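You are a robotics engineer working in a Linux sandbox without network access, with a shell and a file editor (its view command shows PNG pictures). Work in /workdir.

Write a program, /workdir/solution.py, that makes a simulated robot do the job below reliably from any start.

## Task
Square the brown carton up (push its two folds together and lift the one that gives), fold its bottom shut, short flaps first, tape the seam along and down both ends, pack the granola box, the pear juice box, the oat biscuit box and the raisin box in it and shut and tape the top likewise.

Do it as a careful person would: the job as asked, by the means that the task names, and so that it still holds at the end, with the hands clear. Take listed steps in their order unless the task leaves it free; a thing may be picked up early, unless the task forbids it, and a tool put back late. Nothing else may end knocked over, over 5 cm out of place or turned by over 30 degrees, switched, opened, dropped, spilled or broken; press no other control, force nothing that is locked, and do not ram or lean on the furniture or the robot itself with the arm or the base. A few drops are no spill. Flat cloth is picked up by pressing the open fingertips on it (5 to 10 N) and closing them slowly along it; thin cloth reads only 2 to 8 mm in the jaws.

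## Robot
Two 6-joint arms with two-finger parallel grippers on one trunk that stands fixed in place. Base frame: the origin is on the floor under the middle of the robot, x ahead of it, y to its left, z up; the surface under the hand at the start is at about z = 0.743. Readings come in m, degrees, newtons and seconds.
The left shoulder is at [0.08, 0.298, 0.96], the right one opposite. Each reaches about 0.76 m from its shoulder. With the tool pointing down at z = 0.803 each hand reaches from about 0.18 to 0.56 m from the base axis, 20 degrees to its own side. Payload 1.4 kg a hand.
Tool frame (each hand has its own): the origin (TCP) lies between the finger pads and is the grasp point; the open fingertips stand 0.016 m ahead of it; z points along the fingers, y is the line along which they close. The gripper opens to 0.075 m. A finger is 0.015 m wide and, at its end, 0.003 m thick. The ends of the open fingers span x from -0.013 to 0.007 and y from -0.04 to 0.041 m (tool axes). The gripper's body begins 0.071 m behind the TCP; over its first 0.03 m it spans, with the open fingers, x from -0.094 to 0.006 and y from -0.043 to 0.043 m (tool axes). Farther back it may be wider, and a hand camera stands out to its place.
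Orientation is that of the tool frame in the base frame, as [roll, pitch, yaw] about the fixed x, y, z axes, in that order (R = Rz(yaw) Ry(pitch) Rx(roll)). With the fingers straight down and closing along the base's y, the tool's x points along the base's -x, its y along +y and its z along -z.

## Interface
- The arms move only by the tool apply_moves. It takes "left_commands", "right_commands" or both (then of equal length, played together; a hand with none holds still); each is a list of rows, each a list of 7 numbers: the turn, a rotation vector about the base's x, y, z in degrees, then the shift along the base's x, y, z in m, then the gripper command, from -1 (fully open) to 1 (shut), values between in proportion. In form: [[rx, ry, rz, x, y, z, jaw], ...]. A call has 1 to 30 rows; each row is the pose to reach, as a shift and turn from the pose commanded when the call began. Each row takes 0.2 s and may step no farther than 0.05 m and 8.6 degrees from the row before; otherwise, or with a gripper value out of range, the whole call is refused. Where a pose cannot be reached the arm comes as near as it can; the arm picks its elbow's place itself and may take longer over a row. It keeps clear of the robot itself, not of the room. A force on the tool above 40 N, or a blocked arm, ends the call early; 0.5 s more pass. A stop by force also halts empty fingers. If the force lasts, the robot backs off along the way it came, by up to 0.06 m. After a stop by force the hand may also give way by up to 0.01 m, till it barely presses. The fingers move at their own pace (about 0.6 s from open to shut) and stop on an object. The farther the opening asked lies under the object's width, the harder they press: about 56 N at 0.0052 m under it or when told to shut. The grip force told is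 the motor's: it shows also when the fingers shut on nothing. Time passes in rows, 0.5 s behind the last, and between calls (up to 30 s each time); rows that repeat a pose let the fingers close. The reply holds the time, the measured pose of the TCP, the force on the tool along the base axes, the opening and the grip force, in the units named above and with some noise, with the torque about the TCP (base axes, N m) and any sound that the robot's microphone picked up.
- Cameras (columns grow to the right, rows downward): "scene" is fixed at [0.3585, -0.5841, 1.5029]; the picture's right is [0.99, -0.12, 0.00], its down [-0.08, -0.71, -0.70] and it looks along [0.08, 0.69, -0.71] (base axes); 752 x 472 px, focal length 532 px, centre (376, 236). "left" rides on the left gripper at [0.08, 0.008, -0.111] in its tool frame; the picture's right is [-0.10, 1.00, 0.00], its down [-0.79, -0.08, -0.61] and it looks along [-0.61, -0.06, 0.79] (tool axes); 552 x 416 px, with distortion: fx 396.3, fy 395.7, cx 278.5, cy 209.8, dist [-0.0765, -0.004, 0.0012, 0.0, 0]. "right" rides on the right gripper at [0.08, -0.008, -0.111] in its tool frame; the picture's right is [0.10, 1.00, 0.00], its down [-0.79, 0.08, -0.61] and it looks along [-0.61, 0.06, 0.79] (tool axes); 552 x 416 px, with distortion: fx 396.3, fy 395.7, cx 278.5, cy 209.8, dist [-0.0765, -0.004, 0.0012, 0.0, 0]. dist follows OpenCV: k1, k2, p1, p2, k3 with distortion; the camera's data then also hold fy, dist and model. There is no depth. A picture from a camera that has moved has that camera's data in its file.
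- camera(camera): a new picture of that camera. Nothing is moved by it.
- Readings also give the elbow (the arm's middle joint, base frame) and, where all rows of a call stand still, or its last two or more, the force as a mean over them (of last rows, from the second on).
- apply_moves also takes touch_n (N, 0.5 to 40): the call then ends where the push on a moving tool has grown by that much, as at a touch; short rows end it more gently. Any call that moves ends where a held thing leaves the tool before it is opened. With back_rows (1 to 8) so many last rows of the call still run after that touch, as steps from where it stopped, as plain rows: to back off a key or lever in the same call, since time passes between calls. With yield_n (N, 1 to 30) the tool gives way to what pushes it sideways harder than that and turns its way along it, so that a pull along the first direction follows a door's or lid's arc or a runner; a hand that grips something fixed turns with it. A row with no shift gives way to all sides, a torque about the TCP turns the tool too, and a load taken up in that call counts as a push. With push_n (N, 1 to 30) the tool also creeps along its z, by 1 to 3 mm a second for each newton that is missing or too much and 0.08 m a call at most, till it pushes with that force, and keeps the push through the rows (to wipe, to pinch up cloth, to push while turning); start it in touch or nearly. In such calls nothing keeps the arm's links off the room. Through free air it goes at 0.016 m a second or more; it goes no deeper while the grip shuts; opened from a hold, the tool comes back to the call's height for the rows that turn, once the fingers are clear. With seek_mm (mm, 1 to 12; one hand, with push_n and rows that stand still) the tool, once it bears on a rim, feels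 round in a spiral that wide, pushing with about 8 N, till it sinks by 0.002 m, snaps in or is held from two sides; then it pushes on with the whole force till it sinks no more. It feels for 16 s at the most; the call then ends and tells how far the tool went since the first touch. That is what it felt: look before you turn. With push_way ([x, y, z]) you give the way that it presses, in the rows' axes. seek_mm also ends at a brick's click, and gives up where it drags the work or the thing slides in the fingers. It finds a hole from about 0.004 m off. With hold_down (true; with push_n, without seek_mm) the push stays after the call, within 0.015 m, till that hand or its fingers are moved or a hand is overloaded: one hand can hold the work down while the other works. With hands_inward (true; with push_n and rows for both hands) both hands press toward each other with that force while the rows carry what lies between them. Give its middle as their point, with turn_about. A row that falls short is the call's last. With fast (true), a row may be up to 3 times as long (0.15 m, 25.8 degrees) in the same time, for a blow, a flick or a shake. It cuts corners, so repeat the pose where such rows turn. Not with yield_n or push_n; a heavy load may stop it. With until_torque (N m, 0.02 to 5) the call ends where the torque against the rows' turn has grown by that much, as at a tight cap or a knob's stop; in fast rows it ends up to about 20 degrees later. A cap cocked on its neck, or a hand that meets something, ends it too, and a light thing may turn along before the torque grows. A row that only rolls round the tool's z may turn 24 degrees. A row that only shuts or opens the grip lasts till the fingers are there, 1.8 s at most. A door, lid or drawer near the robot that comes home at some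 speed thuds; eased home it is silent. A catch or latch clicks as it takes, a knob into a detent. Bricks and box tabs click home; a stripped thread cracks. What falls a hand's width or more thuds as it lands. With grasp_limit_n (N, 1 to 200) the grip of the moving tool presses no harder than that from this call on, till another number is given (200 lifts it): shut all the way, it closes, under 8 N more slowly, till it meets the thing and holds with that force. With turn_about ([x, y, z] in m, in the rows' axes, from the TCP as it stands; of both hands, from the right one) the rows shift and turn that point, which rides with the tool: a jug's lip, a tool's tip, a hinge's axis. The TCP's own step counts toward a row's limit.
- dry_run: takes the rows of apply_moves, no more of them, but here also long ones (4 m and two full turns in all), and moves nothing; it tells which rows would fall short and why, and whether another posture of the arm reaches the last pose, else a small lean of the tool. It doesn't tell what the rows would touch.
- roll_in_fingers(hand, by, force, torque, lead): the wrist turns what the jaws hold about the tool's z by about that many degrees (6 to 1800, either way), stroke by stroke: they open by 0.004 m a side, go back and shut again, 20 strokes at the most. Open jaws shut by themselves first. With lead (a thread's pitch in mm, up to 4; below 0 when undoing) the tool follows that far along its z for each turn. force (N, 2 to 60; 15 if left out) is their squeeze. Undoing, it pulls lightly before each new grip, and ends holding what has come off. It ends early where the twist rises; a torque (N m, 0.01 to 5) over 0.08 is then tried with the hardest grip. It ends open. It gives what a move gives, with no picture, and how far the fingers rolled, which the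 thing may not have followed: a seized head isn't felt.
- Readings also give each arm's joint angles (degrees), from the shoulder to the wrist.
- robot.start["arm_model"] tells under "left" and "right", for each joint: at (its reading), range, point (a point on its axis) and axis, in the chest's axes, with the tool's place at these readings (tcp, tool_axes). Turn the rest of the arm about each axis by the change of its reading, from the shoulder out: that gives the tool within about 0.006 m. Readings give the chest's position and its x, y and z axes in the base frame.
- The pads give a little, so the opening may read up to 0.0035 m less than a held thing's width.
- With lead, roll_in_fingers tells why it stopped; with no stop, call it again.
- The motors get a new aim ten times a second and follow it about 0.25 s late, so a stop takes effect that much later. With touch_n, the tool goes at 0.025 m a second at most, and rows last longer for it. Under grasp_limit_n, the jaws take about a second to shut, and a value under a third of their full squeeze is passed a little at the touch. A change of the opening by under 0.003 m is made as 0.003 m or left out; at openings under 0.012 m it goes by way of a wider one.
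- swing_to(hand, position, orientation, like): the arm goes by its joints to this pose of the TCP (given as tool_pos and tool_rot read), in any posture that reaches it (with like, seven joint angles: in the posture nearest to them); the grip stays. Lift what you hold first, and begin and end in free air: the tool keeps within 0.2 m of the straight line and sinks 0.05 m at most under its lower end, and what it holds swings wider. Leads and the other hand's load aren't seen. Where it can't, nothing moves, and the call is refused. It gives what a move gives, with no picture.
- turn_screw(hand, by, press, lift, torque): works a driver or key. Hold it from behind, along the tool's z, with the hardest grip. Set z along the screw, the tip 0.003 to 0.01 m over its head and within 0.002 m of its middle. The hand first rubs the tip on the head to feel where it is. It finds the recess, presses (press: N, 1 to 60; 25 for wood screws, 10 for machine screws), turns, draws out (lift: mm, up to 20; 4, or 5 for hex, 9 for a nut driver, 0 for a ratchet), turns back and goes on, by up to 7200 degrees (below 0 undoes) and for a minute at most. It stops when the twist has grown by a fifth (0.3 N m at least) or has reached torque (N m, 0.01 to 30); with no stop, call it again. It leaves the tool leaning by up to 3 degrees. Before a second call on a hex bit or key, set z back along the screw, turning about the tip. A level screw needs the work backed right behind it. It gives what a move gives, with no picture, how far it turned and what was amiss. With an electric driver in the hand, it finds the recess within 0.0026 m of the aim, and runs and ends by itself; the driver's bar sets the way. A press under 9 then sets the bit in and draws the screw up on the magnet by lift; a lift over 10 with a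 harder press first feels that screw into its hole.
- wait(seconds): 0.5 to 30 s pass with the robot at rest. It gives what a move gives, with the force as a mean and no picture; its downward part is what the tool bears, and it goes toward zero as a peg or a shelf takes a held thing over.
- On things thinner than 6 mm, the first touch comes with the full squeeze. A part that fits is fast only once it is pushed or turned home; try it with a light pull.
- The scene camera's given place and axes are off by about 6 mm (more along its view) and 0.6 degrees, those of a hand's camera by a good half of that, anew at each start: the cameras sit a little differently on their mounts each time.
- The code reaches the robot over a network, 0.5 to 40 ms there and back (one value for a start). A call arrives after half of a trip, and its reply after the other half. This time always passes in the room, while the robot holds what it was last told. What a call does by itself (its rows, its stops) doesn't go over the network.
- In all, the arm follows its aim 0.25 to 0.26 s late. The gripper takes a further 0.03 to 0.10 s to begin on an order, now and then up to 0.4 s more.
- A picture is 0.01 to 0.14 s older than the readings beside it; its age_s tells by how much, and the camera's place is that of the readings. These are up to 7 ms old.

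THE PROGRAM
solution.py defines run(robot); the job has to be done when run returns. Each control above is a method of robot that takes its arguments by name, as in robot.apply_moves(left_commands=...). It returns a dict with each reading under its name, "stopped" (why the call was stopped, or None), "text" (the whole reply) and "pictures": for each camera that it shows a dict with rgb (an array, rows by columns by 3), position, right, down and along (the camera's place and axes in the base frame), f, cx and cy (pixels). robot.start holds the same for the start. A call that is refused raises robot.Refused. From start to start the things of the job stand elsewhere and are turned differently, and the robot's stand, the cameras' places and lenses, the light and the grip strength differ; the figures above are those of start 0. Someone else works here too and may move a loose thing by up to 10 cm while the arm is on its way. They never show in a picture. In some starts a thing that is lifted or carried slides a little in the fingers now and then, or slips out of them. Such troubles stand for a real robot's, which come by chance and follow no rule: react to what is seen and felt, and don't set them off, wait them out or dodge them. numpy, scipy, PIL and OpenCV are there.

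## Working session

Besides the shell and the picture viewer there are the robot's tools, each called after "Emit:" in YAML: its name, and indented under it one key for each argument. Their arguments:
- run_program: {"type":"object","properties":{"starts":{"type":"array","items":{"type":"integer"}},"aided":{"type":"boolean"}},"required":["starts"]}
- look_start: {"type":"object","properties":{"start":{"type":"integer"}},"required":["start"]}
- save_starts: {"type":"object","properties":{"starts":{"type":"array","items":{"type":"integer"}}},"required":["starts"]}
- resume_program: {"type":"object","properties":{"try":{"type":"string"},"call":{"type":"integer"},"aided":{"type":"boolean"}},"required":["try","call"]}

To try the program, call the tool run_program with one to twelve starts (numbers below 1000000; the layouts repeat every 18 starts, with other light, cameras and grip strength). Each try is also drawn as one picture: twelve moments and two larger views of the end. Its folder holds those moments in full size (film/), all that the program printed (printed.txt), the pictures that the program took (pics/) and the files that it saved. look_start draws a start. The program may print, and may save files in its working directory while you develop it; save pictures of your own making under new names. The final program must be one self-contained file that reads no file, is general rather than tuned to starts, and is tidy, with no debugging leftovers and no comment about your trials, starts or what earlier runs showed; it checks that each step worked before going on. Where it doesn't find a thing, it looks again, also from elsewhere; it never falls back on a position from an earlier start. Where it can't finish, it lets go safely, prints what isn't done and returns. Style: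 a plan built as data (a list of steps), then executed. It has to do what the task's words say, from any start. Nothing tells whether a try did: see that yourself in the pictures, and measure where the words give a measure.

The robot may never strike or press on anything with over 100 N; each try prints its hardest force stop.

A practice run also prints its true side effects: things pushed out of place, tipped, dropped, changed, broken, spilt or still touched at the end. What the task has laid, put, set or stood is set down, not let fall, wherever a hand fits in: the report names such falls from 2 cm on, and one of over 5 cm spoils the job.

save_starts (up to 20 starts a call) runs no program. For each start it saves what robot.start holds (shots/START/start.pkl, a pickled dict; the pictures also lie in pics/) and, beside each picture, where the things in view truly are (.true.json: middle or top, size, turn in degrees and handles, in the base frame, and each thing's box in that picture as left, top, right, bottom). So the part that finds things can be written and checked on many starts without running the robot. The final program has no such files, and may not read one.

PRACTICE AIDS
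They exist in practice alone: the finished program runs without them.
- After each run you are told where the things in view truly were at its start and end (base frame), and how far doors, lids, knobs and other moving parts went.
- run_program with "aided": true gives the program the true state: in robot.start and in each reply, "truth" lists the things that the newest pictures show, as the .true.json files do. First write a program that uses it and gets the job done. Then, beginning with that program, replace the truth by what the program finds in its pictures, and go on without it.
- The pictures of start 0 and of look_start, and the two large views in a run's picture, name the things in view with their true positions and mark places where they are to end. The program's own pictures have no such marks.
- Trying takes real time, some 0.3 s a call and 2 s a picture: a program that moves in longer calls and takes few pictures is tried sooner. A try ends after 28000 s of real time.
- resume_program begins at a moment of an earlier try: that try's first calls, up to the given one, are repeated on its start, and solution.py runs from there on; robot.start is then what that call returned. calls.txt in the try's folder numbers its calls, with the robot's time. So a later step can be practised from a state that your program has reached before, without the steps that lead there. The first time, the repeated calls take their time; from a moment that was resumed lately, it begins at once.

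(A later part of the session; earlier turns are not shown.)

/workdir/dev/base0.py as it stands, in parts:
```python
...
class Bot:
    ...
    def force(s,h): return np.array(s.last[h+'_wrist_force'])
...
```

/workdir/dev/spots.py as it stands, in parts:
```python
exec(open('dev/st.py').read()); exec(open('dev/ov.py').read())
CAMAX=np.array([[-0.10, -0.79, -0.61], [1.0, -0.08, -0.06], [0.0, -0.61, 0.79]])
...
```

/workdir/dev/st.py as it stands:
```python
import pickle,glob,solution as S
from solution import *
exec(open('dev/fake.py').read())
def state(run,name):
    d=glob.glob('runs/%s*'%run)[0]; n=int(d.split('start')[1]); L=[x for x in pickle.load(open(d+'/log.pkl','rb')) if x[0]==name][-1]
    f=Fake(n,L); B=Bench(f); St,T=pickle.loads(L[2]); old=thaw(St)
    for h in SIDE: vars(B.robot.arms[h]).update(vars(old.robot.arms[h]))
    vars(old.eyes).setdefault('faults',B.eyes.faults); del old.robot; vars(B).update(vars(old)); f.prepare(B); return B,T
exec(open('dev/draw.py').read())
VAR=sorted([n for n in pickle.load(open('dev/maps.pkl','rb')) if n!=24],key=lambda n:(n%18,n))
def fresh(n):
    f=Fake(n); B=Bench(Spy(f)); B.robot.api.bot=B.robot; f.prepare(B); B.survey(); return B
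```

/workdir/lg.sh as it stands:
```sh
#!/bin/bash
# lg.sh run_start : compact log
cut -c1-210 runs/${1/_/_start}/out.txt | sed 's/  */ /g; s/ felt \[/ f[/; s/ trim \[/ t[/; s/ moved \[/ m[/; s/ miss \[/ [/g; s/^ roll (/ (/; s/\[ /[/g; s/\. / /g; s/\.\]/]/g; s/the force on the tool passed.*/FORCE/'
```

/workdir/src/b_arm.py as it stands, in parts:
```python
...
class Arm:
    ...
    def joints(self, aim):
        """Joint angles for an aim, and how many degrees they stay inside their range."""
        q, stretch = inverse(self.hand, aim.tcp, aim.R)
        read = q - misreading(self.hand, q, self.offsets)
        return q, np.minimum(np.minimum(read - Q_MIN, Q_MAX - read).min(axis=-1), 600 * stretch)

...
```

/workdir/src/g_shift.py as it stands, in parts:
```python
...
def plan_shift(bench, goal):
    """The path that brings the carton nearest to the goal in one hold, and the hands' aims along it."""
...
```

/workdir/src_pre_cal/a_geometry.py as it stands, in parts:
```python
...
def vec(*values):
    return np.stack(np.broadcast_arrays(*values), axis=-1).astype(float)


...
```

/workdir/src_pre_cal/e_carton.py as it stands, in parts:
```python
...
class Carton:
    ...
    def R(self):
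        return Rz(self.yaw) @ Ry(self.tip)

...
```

Emit:
run_program:
  starts: [3,16,11,19,21,58]
  aided: true

```text
start 3: the program ran to its end; ended at 1048 s after 549 calls; force stops 0; side effects: none; picture: runs/092_start3/film.png
truly, at the start (base frame, m): brown carton middle [0.467, -0.284, 0.746], turned -100.0 degrees; granola box middle [0.412, -0.008, 0.762], turned 172.0 degrees; brown carton inside top [0.423, -0.276, 0.832], turned -100.0 degrees; pear juice box middle [0.474, 0.119, 0.762], turned -103.0 degrees; oat biscuit box middle [0.646, -0.093, 0.759], turned 170.0 degrees; raisin box middle [0.539, -0.097, 0.756], turned -91.0 degrees; brown carton left bottom flap middle [0.384, -0.234, 0.753], turned to 0.0 degrees (shut 90.0, open 0.0); brown carton front bottom flap middle [0.374, -0.268, 0.746], turned to 0.0 degrees (shut 90.0, open 0.0); brown carton left wall middle [0.473, -0.249, 0.753], turned to 2.0 degrees (shut 90.0, open 0.0); brown carton back bottom flap middle [0.345, -0.435, 0.755], turned to 0.0 degrees (shut 90.0, open 0.0); brown carton right bottom flap middle [0.343, -0.471, 0.749], turned to -0.0 degrees (shut 90.0, open 0.0); brown carton back wall middle [0.438, -0.451, 0.755], turned to 178.0 degrees (shut 90.0, open 0.0); brown carton left top flap middle [0.561, -0.265, 0.753], turned to 0.0 degrees (shut 90.0, open 0.0); brown carton front top flap middle [0.559, -0.3, 0.746], turned to 0.0 degrees (shut 90.0, open 0.0); brown carton right wall middle [0.431, -0.486, 0.749], turned to 2.0 degrees (shut 90.0, open 0.0); brown carton back top flap middle [0.53, -0.468, 0.755], turned to 0.0 degrees (shut 90.0, open 0.0)
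truly, at the end (base frame, m): brown carton middle [0.362, -0.103, 0.88], turned -72.0 degrees; granola box middle [0.396, 0.173, 0.762], turned -109.0 degrees; pear juice box middle [0.492, 0.08, 0.762], turned -99.0 degrees; oat biscuit box middle [0.607, 0.097, 0.759], turned 171.0 degrees; raisin box middle [0.567, 0.007, 0.756], turned 2.0 degrees; brown carton front bottom flap middle [0.359, -0.104, 0.974], turned to -3.3 degrees (shut 90.0, open 0.0); brown carton right bottom flap middle [0.485, -0.197, 0.967], turned to 21.7 degrees (shut 90.0, open 0.0); brown carton left bottom flap middle [0.412, 0.004, 0.967], turned to 21.4 degrees (shut 90.0, open 0.0); brown carton right wall middle [0.486, -0.212, 0.88], turned to 75.8 degrees (shut 90.0, open 0.0); brown carton back bottom flap middle [0.537, -0.089, 0.974], turned to -3.4 degrees (shut 90.0, open 0.0); brown carton left wall middle [0.411, 0.019, 0.88], turned to 75.8 degrees (shut 90.0, open 0.0); brown carton front top flap middle [0.362, -0.103, 0.787], turned to 0.5 degrees (shut 90.0, open 0.0); brown carton back wall middle [0.535, -0.09, 0.88], turned to 104.2 degrees (shut 90.0, open 0.0); brown carton right top flap middle [0.486, -0.212, 0.79], turned to 0.2 degrees (shut 90.0, open 0.0); brown carton left top flap middle [0.411, 0.018, 0.79], turned to 1.3 degrees (shut 90.0, open 0.0)
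truly, parts that move: brown carton left bottom flap turns from 90 (shut) to 0 (open) degrees: 0 at the start, -0.9 to 49 on the way, 21.4 at the end; brown carton front bottom flap turns from 90 (shut) to 0 (open) degrees: 0 at the start, -4 to 1.1 on the way, -3.3 at the end; brown carton left wall turns from 90 (shut) to 0 (open) degrees: 2 at the start, 2 to 135 on the way, 75.8 at the end; brown carton back bottom flap turns from 90 (shut) to 0 (open) degrees: 0 at the start, -8.9 to 11.2 on the way, -3.4 at the end; brown carton right bottom flap turns from 90 (shut) to 0 (open) degrees: -0 at the start, -0 to 49.3 on the way, 21.7 at the end; brown carton back wall turns from 90 (shut) to 0 (open) degrees: 178 at the start, 45 to 178 on the way, 104.2 at the end; brown carton left top flap turns from 90 (shut) to 0 (open) degrees: 0 at the start, 0 to 3.1 on the way, 1.3 at the end; brown carton front top flap turns from 90 (shut) to 0 (open) degrees: 0 at the start, 0 to 2.3 on the way, 0.5 at the end

start 16: the program ran to its end; ended at 1329 s after 929 calls; force stops 0; side effects: none; picture: runs/092_start16/film.png
truly, at the start (base frame, m): brown carton middle [0.392, -0.254, 0.737], turned -106.0 degrees; granola box middle [0.434, -0.025, 0.753], turned -29.0 degrees; brown carton inside top [0.349, -0.242, 0.824], turned -106.0 degrees; pear juice box middle [0.485, 0.136, 0.753], turned 18.0 degrees; oat biscuit box middle [0.655, 0.053, 0.75], turned -11.0 degrees; raisin box middle [0.586, -0.114, 0.747], turned 112.0 degrees; brown carton left bottom flap middle [0.314, -0.196, 0.744], turned to 0.0 degrees (shut 90.0, open 0.0); brown carton front bottom flap middle [0.301, -0.228, 0.737], turned to 0.0 degrees (shut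 90.0, open 0.0); brown carton left wall middle [0.401, -0.22, 0.744], turned to 2.0 degrees (shut 90.0, open 0.0); brown carton back bottom flap middle [0.255, -0.392, 0.747], turned to 0.0 degrees (shut 90.0, open 0.0); brown carton back wall middle [0.346, -0.417, 0.747], turned to 178.0 degrees (shut 90.0, open 0.0); brown carton left top flap middle [0.488, -0.244, 0.744], turned to 0.0 degrees (shut 90.0, open 0.0); brown carton front top flap middle [0.482, -0.279, 0.737], turned to 0.0 degrees (shut 90.0, open 0.0); brown carton back top flap middle [0.436, -0.443, 0.747], turned to 0.0 degrees (shut 90.0, open 0.0)
truly, at the end (base frame, m): brown carton middle [0.537, -0.104, 0.788], turned -47.0 degrees; brown carton back top flap middle [0.442, -0.194, 0.838], turned to 90.2 degrees (shut 90.0, open 0.0); brown carton back wall middle [0.411, -0.224, 0.788], turned to 90.2 degrees (shut 90.0, open 0.0); brown carton left top flap middle [0.42, -0.107, 0.835], turned to 90.0 degrees (shut 90.0, open 0.0); brown carton right top flap middle [0.528, -0.221, 0.835], turned to 90.0 degrees (shut 90.0, open 0.0); brown carton front top flap middle [0.505, -0.134, 0.838], turned to 90.2 degrees (shut 90.0, open 0.0); brown carton left wall middle [0.39, -0.076, 0.788], turned to 89.8 degrees (shut 90.0, open 0.0); brown carton right wall middle [0.558, -0.253, 0.788], turned to 89.8 degrees (shut 90.0, open 0.0)
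truly, parts that move: brown carton left bottom flap turns from 90 (shut) to 0 (open) degrees: 0 at the start, -0.8 to 106.9 on the way, 89.7 at the end; brown carton front bottom flap turns from 90 (shut) to 0 (open) degrees: 0 at the start, 0 to 90.3 on the way, 90 at the end; brown carton left wall turns from 90 (shut) to 0 (open) degrees: 2 at the start, 2 to 135 on the way, 89.8 at the end; brown carton back bottom flap turns from 90 (shut) to 0 (open) degrees: 0 at the start, -8.6 to 90.3 on the way, 90 at the end; brown carton back wall turns from 90 (shut) to 0 (open) degrees: 178 at the start, 45 to 178 on the way, 90.2 at the end; brown carton left top flap turns from 90 (shut) to 0 (open) degrees: 0 at the start, -2.2 to 106.8 on the way, 90 at the end; brown carton front top flap turns from 90 (shut) to 0 (open) degrees: 0 at the start, -7.8 to 90.3 on the way, 90.2 at the end; brown carton back top flap turns from 90 (shut) to 0 (open) degrees: 0 at the start, -2.9 to 90.3 on the way, 90.2 at the end

start 11: the program ran to its end; ended at 419 s after 305 calls; force stops 0; side effects: none; picture: runs/092_start11/film.png
truly, at the start (base frame, m): brown carton middle [0.353, -0.126, 0.75], turned -149.0 degrees; granola box middle [0.69, 0.018, 0.767], turned 14.0 degrees; brown carton inside top [0.33, -0.088, 0.837], turned -149.0 degrees; pear juice box middle [0.363, 0.12, 0.767], turned -122.0 degrees; oat biscuit box middle [0.633, -0.071, 0.764], turned -38.0 degrees; raisin box middle [0.49, 0.172, 0.761], turned -73.0 degrees; brown carton left wall middle [0.383, -0.108, 0.757], turned to 2.0 degrees (shut 90.0, open 0.0); brown carton front bottom flap middle [0.304, -0.046, 0.75], turned to 0.0 degrees (shut 90.0, open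 0.0); brown carton left bottom flap middle [0.336, -0.031, 0.757], turned to 0.0 degrees (shut 90.0, open 0.0); brown carton back wall middle [0.208, -0.215, 0.76], turned to 178.0 degrees (shut 90.0, open 0.0); brown carton front top flap middle [0.402, -0.206, 0.75], turned to 0.0 degrees (shut 90.0, open 0.0); brown carton left top flap middle [0.43, -0.185, 0.757], turned to 0.0 degrees (shut 90.0, open 0.0); brown carton back bottom flap middle [0.159, -0.135, 0.76], turned to 0.0 degrees (shut 90.0, open 0.0); brown carton back top flap middle [0.257, -0.295, 0.76], turned to 0.0 degrees (shut 90.0, open 0.0); leaflet middle [0.538, -0.353, 0.881], turned -135.0 degrees
truly, at the end (base frame, m): brown carton middle [0.364, 0.106, 0.75], turned -99.0 degrees; granola box middle [0.69, 0.018, 0.767], turned 14.0 degrees; pear juice box middle [0.597, 0.189, 0.767], turned -162.0 degrees; oat biscuit box middle [0.547, 0.289, 0.764], turned -1.0 degrees; raisin box middle [0.594, 0.092, 0.761], turned 9.0 degrees; brown carton back bottom flap middle [0.267, 0.093, 0.921], turned to 1.1 degrees (shut 90.0, open 0.0); brown carton back wall middle [0.36, 0.078, 0.922], turned to 99.7 degrees (shut 90.0, open 0.0); brown carton right bottom flap middle [0.254, -0.014, 0.836], turned to -0.1 degrees (shut 90.0, open 0.0); brown carton left bottom flap middle [0.292, 0.226, 0.837], turned to 0.0 degrees (shut 90.0, open 0.0); brown carton front bottom flap middle [0.272, 0.121, 0.751], turned to 0.4 degrees (shut 90.0, open 0.0); brown carton left wall middle [0.381, 0.212, 0.837], turned to 80.3 degrees (shut 90.0, open 0.0); brown carton back top flap middle [0.453, 0.063, 0.921], turned to 0.5 degrees (shut 90.0, open 0.0); brown carton right top flap middle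 [0.432, -0.042, 0.836], turned to -0.1 degrees (shut 90.0, open 0.0); brown carton left top flap middle [0.47, 0.198, 0.837], turned to -0.0 degrees (shut 90.0, open 0.0); brown carton front top flap middle [0.457, 0.091, 0.75], turned to 0.0 degrees (shut 90.0, open 0.0)
truly, parts that move: brown carton left wall turns from 90 (shut) to 0 (open) degrees: 2 at the start, 2 to 130.7 on the way, 80.3 at the end; brown carton front bottom flap turns from 90 (shut) to 0 (open) degrees: 0 at the start, 0 to 0.6 on the way, 0.4 at the end; brown carton left bottom flap turns from 90 (shut) to 0 (open) degrees: 0 at the start, 0 to 0 on the way, 0 at the end; brown carton back wall turns from 90 (shut) to 0 (open) degrees: 178 at the start, 49.3 to 178 on the way, 99.7 at the end; brown carton front top flap turns from 90 (shut) to 0 (open) degrees: 0 at the start, 0 to 0.3 on the way, 0 at the end; brown carton left top flap turns from 90 (shut) to 0 (open) degrees: 0 at the start, 0 to 0 on the way, -0 at the end; brown carton back bottom flap turns from 90 (shut) to 0 (open) degrees: 0 at the start, 0 to 1.1 on the way, 1.1 at the end; brown carton back top flap turns from 90 (shut) to 0 (open) degrees: 0 at the start, 0 to 0.8 on the way, 0.5 at the end

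start 19: the program ran to its end; ended at 1311 s after 800 calls; force stops 1, the hardest at 40 N; side effects: none; picture: runs/092_start19/film.png
truly, at the start (base frame, m): brown carton middle [0.386, -0.292, 0.746], turned -124.0 degrees; granola box middle [0.249, -0.106, 0.762], turned 20.0 degrees; brown carton inside top [0.349, -0.267, 0.832], turned -124.0 degrees; pear juice box middle [0.316, 0.097, 0.762], turned 77.0 degrees; oat biscuit box middle [0.469, -0.095, 0.759], turned 1.0 degrees; raisin box middle [0.493, 0.137, 0.756], turned 176.0 degrees; brown carton left bottom flap middle [0.331, -0.213, 0.753], turned to 0.0 degrees (shut 90.0, open 0.0); brown carton front bottom flap middle [0.308, -0.24, 0.746], turned to 0.0 degrees (shut 90.0, open 0.0); brown carton left wall middle [0.406, -0.263, 0.753], turned to 2.0 degrees (shut 90.0, open 0.0); brown carton back bottom flap middle [0.213, -0.381, 0.756], turned to 0.0 degrees (shut 90.0, open 0.0); brown carton back wall middle [0.291, -0.433, 0.756], turned to 178.0 degrees (shut 90.0, open 0.0); brown carton left top flap middle [0.48, -0.313, 0.753], turned to 0.0 degrees (shut 90.0, open 0.0); brown carton front top flap middle [0.464, -0.345, 0.746], turned to 0.0 degrees (shut 90.0, open 0.0); brown carton back top flap middle [0.369, -0.486, 0.756], turned to 0.0 degrees (shut 90.0, open 0.0); leaflet middle [0.676, -0.353, 0.877], turned -96.0 degrees
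truly, at the end (base frame, m): brown carton middle [0.543, -0.067, 0.801], turned -94.0 degrees; brown carton back top flap middle [0.388, -0.058, 0.886], turned to 28.4 degrees (shut 90.0, open 0.0); brown carton right top flap middle [0.45, -0.14, 0.849], turned to 85.1 degrees (shut 90.0, open 0.0); brown carton back wall middle [0.37, -0.056, 0.796], turned to 90.2 degrees (shut 90.0, open 0.0); brown carton right wall middle [0.448, -0.183, 0.799], turned to 89.8 degrees (shut 90.0, open 0.0); brown carton left top flap middle [0.46, 0.017, 0.849], turned to 84.6 degrees (shut 90.0, open 0.0); brown carton front top flap middle [0.54, -0.067, 0.895], turned to 0.4 degrees (shut 90.0, open 0.0); brown carton left wall middle [0.464, 0.06, 0.799], turned to 89.8 degrees (shut 90.0, open 0.0)
truly, parts that move: brown carton left bottom flap turns from 90 (shut) to 0 (open) degrees: 0 at the start, -0.9 to 106.7 on the way, 89.7 at the end; brown carton front bottom flap turns from 90 (shut) to 0 (open) degrees: 0 at the start, 0 to 90.3 on the way, 89.9 at the end; brown carton left wall turns from 90 (shut) to 0 (open) degrees: 2 at the start, 2 to 135 on the way, 89.8 at the end; brown carton back bottom flap turns from 90 (shut) to 0 (open) degrees: 0 at the start, -8.5 to 90.3 on the way, 88.3 at the end; brown carton back wall turns from 90 (shut) to 0 (open) degrees: 178 at the start, 45 to 178 on the way, 90.2 at the end; brown carton left top flap turns from 90 (shut) to 0 (open) degrees: 0 at the start, -1.5 to 107 on the way, 84.6 at the end; brown carton front top flap turns from 90 (shut) to 0 (open) degrees: 0 at the start, -7.2 to 8.9 on the way, 0.4 at the end; brown carton back top flap turns from 90 (shut) to 0 (open) degrees: 0 at the start,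 -2.2 to 60.7 on the way, 28.4 at the end

start 21: the program ran to its end; ended at 968 s after 538 calls; force stops 0; side effects: none; picture: runs/092_start21/film.png
truly, at the start (base frame, m): brown carton middle [0.484, -0.186, 0.749], turned -100.0 degrees; granola box middle [0.429, 0.091, 0.766], turned 172.0 degrees; brown carton inside top [0.44, -0.178, 0.836], turned -100.0 degrees; pear juice box middle [0.491, 0.217, 0.766], turned -103.0 degrees; oat biscuit box middle [0.663, 0.006, 0.763], turned 170.0 degrees; raisin box middle [0.556, 0.002, 0.76], turned -91.0 degrees; brown carton front bottom flap middle [0.391, -0.169, 0.749], turned to 0.0 degrees (shut 90.0, open 0.0); brown carton left bottom flap middle [0.401, -0.136, 0.756], turned to 0.0 degrees (shut 90.0, open 0.0); brown carton back bottom flap middle [0.362, -0.337, 0.759], turned to 0.0 degrees (shut 90.0, open 0.0); brown carton right bottom flap middle [0.36, -0.372, 0.752], turned to -0.0 degrees (shut 90.0, open 0.0); brown carton left wall middle [0.49, -0.151, 0.756], turned to 2.0 degrees (shut 90.0, open 0.0); brown carton back wall middle [0.455, -0.353, 0.759], turned to 178.0 degrees (shut 90.0, open 0.0); brown carton right wall middle [0.449, -0.388, 0.752], turned to 2.0 degrees (shut 90.0, open 0.0); brown carton left top flap middle [0.578, -0.166, 0.756], turned to 0.0 degrees (shut 90.0, open 0.0); brown carton front top flap middle [0.576, -0.202, 0.749], turned to 0.0 degrees (shut 90.0, open 0.0); brown carton back top flap middle [0.547, -0.369, 0.759], turned to 0.0 degrees (shut 90.0, open 0.0)
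truly, at the end (base frame, m): brown carton middle [0.364, -0.063, 0.884], turned -72.0 degrees; granola box middle [0.414, 0.267, 0.766], turned -126.0 degrees; brown carton inside top [0.447, -0.036, 0.929], turned -72.0 degrees; pear juice box middle [0.491, 0.217, 0.766], turned -103.0 degrees; oat biscuit box middle [0.663, 0.006, 0.763], turned 170.0 degrees; raisin box middle [0.62, 0.253, 0.76], turned -36.0 degrees; brown carton front bottom flap middle [0.362, -0.063, 0.978], turned to -3.1 degrees (shut 90.0, open 0.0); brown carton left bottom flap middle [0.415, 0.045, 0.971], turned to 21.3 degrees (shut 90.0, open 0.0); brown carton right bottom flap middle [0.487, -0.156, 0.971], turned to 21.7 degrees (shut 90.0, open 0.0); brown carton left wall middle [0.414, 0.06, 0.884], turned to 76.2 degrees (shut 90.0, open 0.0); brown carton right wall middle [0.488, -0.172, 0.884], turned to 76.2 degrees (shut 90.0, open 0.0); brown carton back bottom flap middle [0.54, -0.048, 0.978], turned to -3.2 degrees (shut 90.0, open 0.0); brown carton front top flap middle [0.365, -0.062, 0.79], turned to 0.6 degrees (shut 90.0, open 0.0); brown carton back wall middle [0.537, -0.049, 0.884], turned to 103.8 degrees (shut 90.0, open 0.0); brown carton right top flap middle [0.488, -0.172, 0.794], turned to 0.0 degrees (shut 90.0, open 0.0); brown carton left top flap middle [0.414, 0.06, 0.794], turned to -0.0 degrees (shut 90.0, open 0.0)
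truly, parts that move: brown carton front bottom flap turns from 90 (shut) to 0 (open) degrees: 0 at the start, -4 to 0.4 on the way, -3.1 at the end; brown carton left bottom flap turns from 90 (shut) to 0 (open) degrees: 0 at the start, -0.3 to 48.9 on the way, 21.3 at the end; brown carton back bottom flap turns from 90 (shut) to 0 (open) degrees: 0 at the start, -8.7 to 11.6 on the way, -3.2 at the end; brown carton right bottom flap turns from 90 (shut) to 0 (open) degrees: -0 at the start, -0 to 49.4 on the way, 21.7 at the end; brown carton left wall turns from 90 (shut) to 0 (open) degrees: 2 at the start, 2 to 135 on the way, 76.2 at the end; brown carton back wall turns from 90 (shut) to 0 (open) degrees: 178 at the start, 45 to 178 on the way, 103.8 at the end; brown carton right wall turns from 90 (shut) to 0 (open) degrees: 2 at the start, 2 to 135 on the way, 76.2 at the end; brown carton left top flap turns from 90 (shut) to 0 (open) degrees: 0 at the start, 0 to 0 on the way, -0 at the end

start 58: the program ran to its end; ended at 1093 s after 757 calls; force stops 0; side effects: none; picture: runs/092_start58/film.png
truly, at the start (base frame, m): brown carton middle [0.43, -0.163, 0.751], turned -80.0 degrees; granola box middle [0.365, 0.102, 0.768], turned -67.0 degrees; brown carton inside top [0.386, -0.171, 0.838], turned -80.0 degrees; pear juice box middle [0.446, 0.222, 0.768], turned -131.0 degrees; oat biscuit box middle [0.518, 0.052, 0.765], turned 130.0 degrees; raisin box middle [0.573, 0.168, 0.762], turned -95.0 degrees; brown carton left bottom flap middle [0.335, -0.144, 0.758], turned to 0.0 degrees (shut 90.0, open 0.0); brown carton front bottom flap middle [0.337, -0.179, 0.751], turned to 0.0 degrees (shut 90.0,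 open 0.0); brown carton left wall middle [0.423, -0.128, 0.758], turned to 2.0 degrees (shut 90.0, open 0.0); brown carton back bottom flap middle [0.367, -0.347, 0.761], turned to 0.0 degrees (shut 90.0, open 0.0); brown carton left top flap middle [0.512, -0.112, 0.758], turned to 0.0 degrees (shut 90.0, open 0.0); brown carton front top flap middle [0.522, -0.146, 0.751], turned to 0.0 degrees (shut 90.0, open 0.0); brown carton back wall middle [0.46, -0.33, 0.761], turned to 178.0 degrees (shut 90.0, open 0.0); brown carton back top flap middle [0.552, -0.313, 0.761], turned to 0.0 degrees (shut 90.0, open 0.0)
truly, at the end (base frame, m): brown carton middle [0.502, -0.097, 0.802], turned -41.0 degrees; brown carton back top flap middle [0.417, -0.196, 0.853], turned to 90.2 degrees (shut 90.0, open 0.0); brown carton back wall middle [0.389, -0.228, 0.802], turned to 90.3 degrees (shut 90.0, open 0.0); brown carton left top flap middle [0.386, -0.111, 0.849], turned to 89.9 degrees (shut 90.0, open 0.0); brown carton right top flap middle [0.505, -0.214, 0.849], turned to 89.9 degrees (shut 90.0, open 0.0); brown carton front top flap middle [0.474, -0.13, 0.853], turned to 89.7 degrees (shut 90.0, open 0.0); brown carton left wall middle [0.353, -0.083, 0.802], turned to 89.7 degrees (shut 90.0, open 0.0); red tape gun middle [0.41, -0.593, 0.779], turned -23.0 degrees; brown carton right wall middle [0.537, -0.243, 0.802], turned to 89.7 degrees (shut 90.0, open 0.0)
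truly, parts that move: brown carton left bottom flap turns from 90 (shut) to 0 (open) degrees: 0 at the start, -0.6 to 108.4 on the way, 89.7 at the end; brown carton front bottom flap turns from 90 (shut) to 0 (open) degrees: 0 at the start, -1.7 to 90.3 on the way, 90 at the end; brown carton left wall turns from 90 (shut) to 0 (open) degrees: 2 at the start, 2 to 135 on the way, 89.7 at the end; brown carton back bottom flap turns from 90 (shut) to 0 (open) degrees: 0 at the start, -7.9 to 90.3 on the way, 90 at the end; brown carton left top flap turns from 90 (shut) to 0 (open) degrees: 0 at the start, 0 to 106 on the way, 89.9 at the end; brown carton front top flap turns from 90 (shut) to 0 (open) degrees: 0 at the start, -8.9 to 90.3 on the way, 89.7 at the end; brown carton back wall turns from 90 (shut) to 0 (open) degrees: 178 at the start, 45 to 178 on the way, 90.3 at the end; brown carton back top flap turns from 90 (shut) to 0 (open) degrees: 0 at the start, -0.2 to 90.3 on the way, 90.2 at the end
```

```bash
cd /workdir; tail -n +14 /tmp/all0.txt; ./lg.sh 092_3 | sed -n '/mark square /,$p' | cut -c1-200 | head -70
```

```text
 25 end 875.6 cpu 22 shifts 6 picks 9 drags 1 | 
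  8 end 916.3 cpu 23 shifts 6 picks 10 drags 1 | 
  9 end 946.2 cpu 23 shifts 7 picks 10 drags 1 | 
 10 end 849.5 cpu 28 shifts 6 picks 7 drags 0 | 
 11 end 1026.5 cpu 52 shifts 8 picks 10 drags 3 | 
 29 end 289.2 cpu 10 shifts 1 picks 1 drags 0 | tape the bottom: 'tape gun' ; GAVE UP (Failed) at tape
 12 end 893.1 cpu 23 shifts 6 picks 10 drags 0 | 
 13 end 872.6 cpu 22 shifts 6 picks 9 drags 0 | 
 14 end 901.7 cpu 25 shifts 5 picks 10 drags 1 | 
 15 end 964.0 cpu 43 shifts 6 picks 12 drags 1 | 
 16 end 961.4 cpu 30 shifts 5 picks 11 drags 3 | 
106 end 853.2 cpu 21 shifts 5 picks 9 drags 0 | 
 17 end 905.0 cpu 25 shifts 6 picks 10 drags 0 | 
 89 end 934.7 cpu 35 shifts 6 picks 11 drags 1 | 
== mark square 179.4 cpu 21
 > choose_station (0.39 -0.13 -4) -> (0.39 -0.13 -4) spare 0.024 
 > pinch_flap right at [87 60 114] z [-0.19 0.5 -0.84] x [-0.11 -0.87 -0.49]
 see#43 t=203 [0.392 -0.101] yaw 2 skew -3 n3 f-0 l-1 r-0 sup 0.54/164 | err [4 -3 -2] -0 wall 87.3 ft=2
== mark stand 203.1 cpu 22
 > choose_station (0.39 -0.10 2) -> (0.39 -0.10 2) spare 0.019 
 > pinch_flap right at [-10 122 120] z [0.5 -0 -0.87] x [-0.87 0 -0.5 ]
 peek#45 t=216 | err [-2 4 -2] -3 wall 86.9 lb=49
 [] l at [-118 475 138] [1 1 -1] F [0.5 0.5 -4.5] | r at [-12 71 41] [0 1 1] F [-1.4 -2.8 3.4]
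 see#48 t=225 [0.4 -0.105] yaw 6 skew -4 n3 f0 l23 r-0 sup 0.56/155 | err [3 -3 -2] -0 wall 86.3 lb=24
 > choose_station (0.40 -0.10 6) -> (0.40 -0.10 6) spare 0.018 
 > pinch_flap right at [-10 -122 120] z [0.5 0 -0.87] x [-0.87 -0 -0.5 ]
 peek#50 t=238 | err [5 1 -2] -3 wall 87.5 lb=24 rb=49
 [] l at [-86 483 137] [-0 0 -1] F [0.6 0.6 -5 ] | r at [-2 -66 44] [3 -0 3] F [-1.5 1.7 2.1]
 see#53 t=247 [0.398 -0.11 ] yaw 8 skew -2 n2 f-0 l24 r25 sup 0.51/133 | err [4 -4 -2] -0 wall 87.8 lb=24 rb=25
 > choose_station (0.40 -0.11 8) -> (0.43 -0.10 0) spare 0.024 
 > plan_shift (0.40 -0.11 8) -> (0.43 -0.10 0)
 lag [2 1 0] [0 -1 -0]
 see#56 t=265 [0.438 -0.103] yaw 6 skew -7 n2 f-2 l25 r25 sup 0.52/141 | err [3 -4 -2] -1 wall 82.7 lb=24 rb=25
 > plan_shift (0.44 -0.10 6) -> (0.43 -0.10 0)
 lag [1 1 -0] [0 0 -0]
 see#59 t=282 [0.448 -0.104] yaw 11 skew -10 n0 f-3 l24 r25 sup 0.48/131 | err [3 -5 -2] -1 wall 79.6 bb=-2 fb=-2 lb=24 rb=25
 > plan_shift (0.45 -0.10 11) -> (0.43 -0.10 0)
 lag [1 1 -0] [-1 -1 0]
 see#62 t=300 [0.449 -0.103] yaw 14 skew -12 n-0 f-4 l24 r25 sup 0.49/138 | err [2 -4 -2] -1 wall 77.8 bb=-3 fb=-3 lb=24 rb=25
 > plan_shift (0.45 -0.10 14) -> (0.43 -0.10 0)
 lag [-0 1 0] [-1 -1 -0]
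 see#65 t=318 [0.447 -0.103] yaw 12 skew -10 n-0 f-3 l25 r25 sup 0.48/129 | err [4 -5 -2] -0 wall 79.2 bb=-3 fb=-2 lb=24 rb=24
 > plan_shift (0.45 -0.10 12) -> (0.43 -0.10 0)
 lag [1 1 -0] [-0 -2 0]
 see#68 t=336 [0.45 -0.102] yaw 14 skew -12 n-0 f-4 l24 r25 sup 0.50/142 | err [3 -4 -2] -1 wall 77.7 bb=-3 fb=-3 lb=24 rb=24
fold the short bottom flaps: the carton does not get to where there is room
== mark fail1 336.4 cpu 38
 see#71 t=345 [0.451 -0.101] yaw 15 skew -12 n-0 f-4 l25 r25 sup 0.48/135 | err [4 -3 -2] -0 wall 77.7 bb=-3 fb=-3 lb=24 rb=24
== mark rec1 344.9 cpu 42
 > choose_station (0.45 -0.10 15) -> (0.43 -0.10 0) spare 0.024 
 > plan_shift (0.45 -0.10 15) -> (0.43 -0.10 0)
 lag [0 1 -0] [-2 -1 -0]
 see#74 t=365 [0.449 -0.103] yaw 14 skew -12 n-1 f-4 l24 r24 sup 0.49/134 | err [3 -4 -2] -1 wall 77.4 bb=-3 fb=-3 lb=24 rb=24
 > plan_shift (0.45 -0.10 14) -> (0.43 -0.10 0)
 lag [0 0 0] [-0 -1 -0]
 see#77 t=384 [0.448 -0.102] yaw 14 skew -12 n-1 f-4 l24 r25 sup 0.49/137 | err [3 -4 -2] -1 wall 77.5 bb=-3 fb=-3 lb=24 rb=24
 > plan_shift (0.45 -0.10 14) -> (0.43 -0.10 0)
 lag [0 1 0] [-1 -1 0]
 see#80 t=402 [0.449 -0.103] yaw 14 skew -12 n-1 f-4 l24 r24 sup 0.50/139 | err [3 -5 -2] -1 wall 77.3 bb=-3 fb=-3 lb=24 rb=24
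 > plan_shift (0.45 -0.10 14) -> (0.43 -0.10 0)
 lag [2 1 0] [-1 -1 -0]
 see#83 t=421 [0.449 -0.103] yaw 15 skew -12 n-0 f-4 l23 r24 sup 0.50/141 | err [3 -5 -2] -1 wall 77.3 bb=-3 fb=-3 lb=23 rb=24
 > plan_shift (0.45 -0.10 15) -> (0.43 -0.10 0)
 lag [1 1 0] [-2 -1 -0]
 see#86 t=438 [0.444 -0.099] yaw 12 skew -12 n-1 f-4 l24 r24 sup 0.49/131 | err [4 -4 -2] -1 wall 77.8 bb=-3 fb=-3 lb=23 rb=24
fold the short bottom flaps: the carton does not get to where there is room
== mark fail2 437.9 cpu 52
 see#89 t=446 [0.445 -0.099] yaw 12 skew -12 n-1 f60 l24 r24 sup 0.51/128 | err [5 -4 -2] -1 wall 77.8 bb=-3 fb=-3 lb=23 rb=24
== mark rec2 445.9 cpu 57
 > choose_station (0.44 -0.10 12) -> (0.43 -0.10 0) spare 0.024 
 > plan_shift (0.44 -0.10 12) -> (0.43 -0.10 0)
 lag [1 1 0] [0 -2 -0]
 see#92 t=467 [0.446 -0.103] yaw 14 skew -12 n-0 f69 l23 r24 sup 0.51/133 | err [3 -4 -2] -1 wall 77.2 bb=-3 fb=-3 lb=23 rb=23
 > plan_shift (0.45 -0.10 14) -> (0.43 -0.10 0)
 lag [-1 0 0] [-2 -1 0]
 see#95 t=485 [0.45 -0.103] yaw 15 skew -12 n-0 f69 l23 r24 sup 0.51/135 | err [3 -5 -2] -1 wall 77.1 bb=-3 fb=-3 lb=23 rb=23
 > plan_shift (0.45 -0.10 15) -> (0.43 -0.10 0)
 lag [-0 1 0] [-2 -1 -0]
 see#98 t=501 [0.445 -0.101] yaw 13 skew -12 n0 f72 l23 r24 sup 0.48/125 | err [3 -4 -2] -1 wall 78.1 bb=-3 fb=-3 lb=23 rb=23
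 > plan_shift (0.44 -0.10 13) -> (0.43 -0.10 0)
 lag [2 1 0] [2 -2 -0]
 see#101 t=520 [0.448 -0.103] yaw 15 skew -12 n-0 f69 l23 r24 sup 0.50/131 | err [3 -5 -2] -1 wall 77.3 bb=-3 fb=-3 lb=23 rb=23
 > plan_shift (0.45 -0.10 15) -> (0.43 -0.10 0)
 lag [2 1 0] [-1 -1 0]
```

```bash
cd /workdir && cat > /tmp/h1.py <<'EOF'
exec(open('dev/st.py').read())
B,T=state('092_start3','rec1')
print([a.offsets.round(1) for a in B.robot.arms.values()])
for c in (B.carton, replace(B.carton,place=vec(.398,-.11,B.z),yaw=8,skew=-2)):
    B.carton=c
    stages,path=plan_shift(B,replace(c,place=vec(.43,-.10,B.z),yaw=0))
    for s in (stages[0],stages[-1]):
        for h,a in s.items(): print(h,a.p,'inward in tool',(a.force@a.R).round(2),'z',a.R[:,2].round(2),B.robot.arms[h].joints(a)[0].round())
EOF
python3 /tmp/h1.py; for n in 21 11 19; do echo; echo "#### $n"; grep -n "mark\|^[a-zA-Z]" runs/092_start$n/out.txt | cut -c1-130 | head -24; done;  ./lg.sh 092_21 | sed -n '/mark stand /,/fail1/p' | grep "see\|shift" | cut -c1-150
```

```text
[array([ 0.1,  1.3,  0.5,  4.8,  1.4, -1. ]), array([-0.1,  0.4,  0.1, -2.3,  0.7,  3.5])]
  > plan_shift (0.45 -0.10 15) -> (0.43 -0.10 0)
left [0.42  0.017 0.898] inward in tool [-0.   -0.64  0.77] z [ 0.19 -0.74 -0.64] [-21.  24. 109.  12.  39. -48.]
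right [ 0.482 -0.219  0.898] inward in tool [0.   0.62 0.78] z [ 0.24  0.87 -0.42] [-10.  34.  94.  41. -64. -41.]
left [0.43  0.022 0.898] inward in tool [ 0.   -0.64  0.77] z [-0.   -0.77 -0.64] [-19.  35.  90.  34.  47. -28.]
right [ 0.43  -0.222  0.898] inward in tool [0.   0.49 0.87] z [ 0.24  0.87 -0.42] [-13.  28. 105.  41. -65. -27.]
  > plan_shift (0.40 -0.11 8) -> (0.43 -0.10 0)
left [0.381 0.011 0.898] inward in tool [ 0.   -0.64  0.77] z [ 0.11 -0.76 -0.64] [-23.  21. 113.  14.  41. -43.]
right [ 0.415 -0.231  0.898] inward in tool [-0.    0.62  0.78] z [ 0.34  0.84 -0.42] [-14.  17. 120.  27. -64. -36.]
left [0.43  0.022 0.898] inward in tool [-0.   -0.64  0.77] z [-0.   -0.77 -0.64] [-19.  35.  90.  34.  47. -28.]
right [ 0.43  -0.222  0.898] inward in tool [-0.    0.54  0.84] z [ 0.34  0.84 -0.42] [-12.  20. 116.  24. -63. -22.]

#### 21
1:== mark survey 23.4 cpu 12
2:gran 6,-1,-1 | pear 7,1,-1 | oat  5,-4,-1 | rais 5,-3,-4 | tape 5,-3,0 | z -3 [ 0.1  0.4  0.3  5.9  1.  -1.5] [-0.1  0.   0.2 -1
23:== mark square 161.1 cpu 17
27:== mark stand 183.9 cpu 17
54:fold the short bottom flaps: the carton does not get to where there is room
55:== mark fail1 309.5 cpu 24
57:== mark rec1 316.8 cpu 27
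74:fold the short bottom flaps: the carton does not get to where there is room
75:== mark fail2 402.0 cpu 31
77:== mark rec2 409.2 cpu 33
94:fold the short bottom flaps: the carton does not get to where there is room
95:== mark fail3 491.2 cpu 37
97:== mark rec3 498.5 cpu 39
114:fold the short bottom flaps: the carton does not get to where there is room
115:== mark fail4 583.9 cpu 43
117:== mark rec4 591.2 cpu 46
134:fold the short bottom flaps: the carton does not get to where there is room
135:== mark fail5 678.2 cpu 50
137:== mark rec5 685.5 cpu 53
154:fold the short bottom flaps: the carton does not get to where there is room
155:== mark fail6 775.8 cpu 57
157:== mark rec6 783.1 cpu 59
174:fold the short bottom flaps: the carton does not get to where there is room
175:== mark fail7 868.6 cpu 63

#### 11
1:== mark survey 23.0 cpu 11
2:gran 1,2,-3 | pear 1,0,1 | oat  0,-0,-1 | rais 3,0,-1 | tape 4,2,-0 | leaf 1,2,-0 | z -1 [-0.   0.9  0.   1.6  0.6 -1.3] [-0.1 -
30:square the carton up: the arms have stopped: stopped in row 2 (left hand): the arm was blocked (arm near the robot's body); the
31:== mark fail1 152.9 cpu 16
33:== mark rec1 165.6 cpu 16
51:== mark square 265.7 cpu 19
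72:stand it up, bottom uppermost: the arms have stopped: they do not get on
73:== mark fail2 300.6 cpu 20
75:== mark rec2 313.0 cpu 20
98:stand it up, bottom uppermost: the arms have stopped: they do not get on
99:== mark fail3 351.1 cpu 21
101:== mark rec3 360.7 cpu 21
112:stand it up, bottom uppermost: the arms have stopped: they do not get on
113:== mark fail4 381.6 cpu 22
119:recover: the arms have stopped: a pose is out of reach
120:== mark fail5 396.0 cpu 22
126:recover: the arms have stopped: a pose is out of reach
127:== mark fail6 407.4 cpu 22
133:recover: the arms have stopped: a pose is out of reach
134:GAVE UP (Failed) at stand
135:== mark end 419.2 cpu 22

#### 19
1:== mark survey 19.9 cpu 11
2:gran -0,0,0 | pear 1,5,-0 | oat  1,1,0 | rais 2,5,-1 | tape 4,-3,1 | leaf 0,-6,2 | z -1 [-0.5  0.3  0.3  3.  -0.3  0.2] [ 0.1  0
29:== mark square 158.2 cpu 17
34:== mark stand 183.7 cpu 18
54:== mark shorts 270.9 cpu 25
90:== mark longs 374.2 cpu 31
124:tape the bottom: the arms have stopped: a pose is out of reach
125:== mark fail1 467.8 cpu 33
129:== mark rec1 504.4 cpu 35
134:tape the bottom: the tape gun has been moved
135:== mark fail2 514.7 cpu 36
137:== mark rec2 534.2 cpu 37
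170:== mark tape 669.3 cpu 42
187:turn the carton over: the arms have stopped: stopped in row 6 (left hand): the force on the tool passed its limit at 40 N (the
188:== mark fail3 750.1 cpu 47
190:== mark rec3 759.4 cpu 47
195:turn the carton over: the granola box has been moved
196:== mark fail4 763.1 cpu 48
198:== mark rec4 775.6 cpu 48
206:== mark flip 823.1 cpu 50
223:== mark pack1 885.4 cpu 53
235:== mark pack2 930.7 cpu 57
247:== mark pack3 964.6 cpu 58
263:== mark pack4 1026.1 cpu 64
 see#44 t=205 [0.422 -0.063] yaw 10 skew -4 n2 f-1 l24 r2 sup 0.57/152 | err [3 -2 -4] -1 wall 86.2 lb=24
 see#49 t=227 [0.421 -0.063] yaw 12 skew -2 n1 f-1 l25 r25 sup 0.58/145 | err [4 -1 -4] -1 wall 87.6 lb=24 rb=25
 > plan_shift (0.42 -0.06 12) -> (0.43 -0.06 0)
 see#52 t=244 [0.45 -0.061] yaw 11 skew -9 n0 f-3 l24 r25 sup 0.56/145 | err [3 -2 -4] -0 wall 80.1 bb=-2 fb=-2 lb=24 rb=25
 > plan_shift (0.45 -0.06 11) -> (0.43 -0.06 0)
 see#55 t=261 [0.447 -0.06 ] yaw 13 skew -11 n-1 f-4 l25 r25 sup 0.56/146 | err [4 -1 -4] -1 wall 78.3 bb=-3 fb=-3 lb=24 rb=25
 > plan_shift (0.45 -0.06 13) -> (0.43 -0.06 0)
 see#58 t=276 [0.448 -0.06 ] yaw 14 skew -12 n-1 f-4 l25 r25 sup 0.56/145 | err [3 -2 -4] -1 wall 78.0 bb=-3 fb=-3 lb=24 rb=25
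 > plan_shift (0.45 -0.06 14) -> (0.43 -0.06 0)
 see#61 t=293 [0.447 -0.061] yaw 14 skew -12 n-1 f-5 l24 r25 sup 0.55/144 | err [3 -2 -4] -1 wall 77.8 bb=-3 fb=-3 lb=24 rb=24
 > plan_shift (0.45 -0.06 14) -> (0.43 -0.06 0)
 see#64 t=310 [0.443 -0.061] yaw 14 skew -12 n-1 f-4 l24 r25 sup 0.56/145 | err [3 -2 -4] -0 wall 77.7 bb=-3 fb=-3 lb=24 rb=24
```

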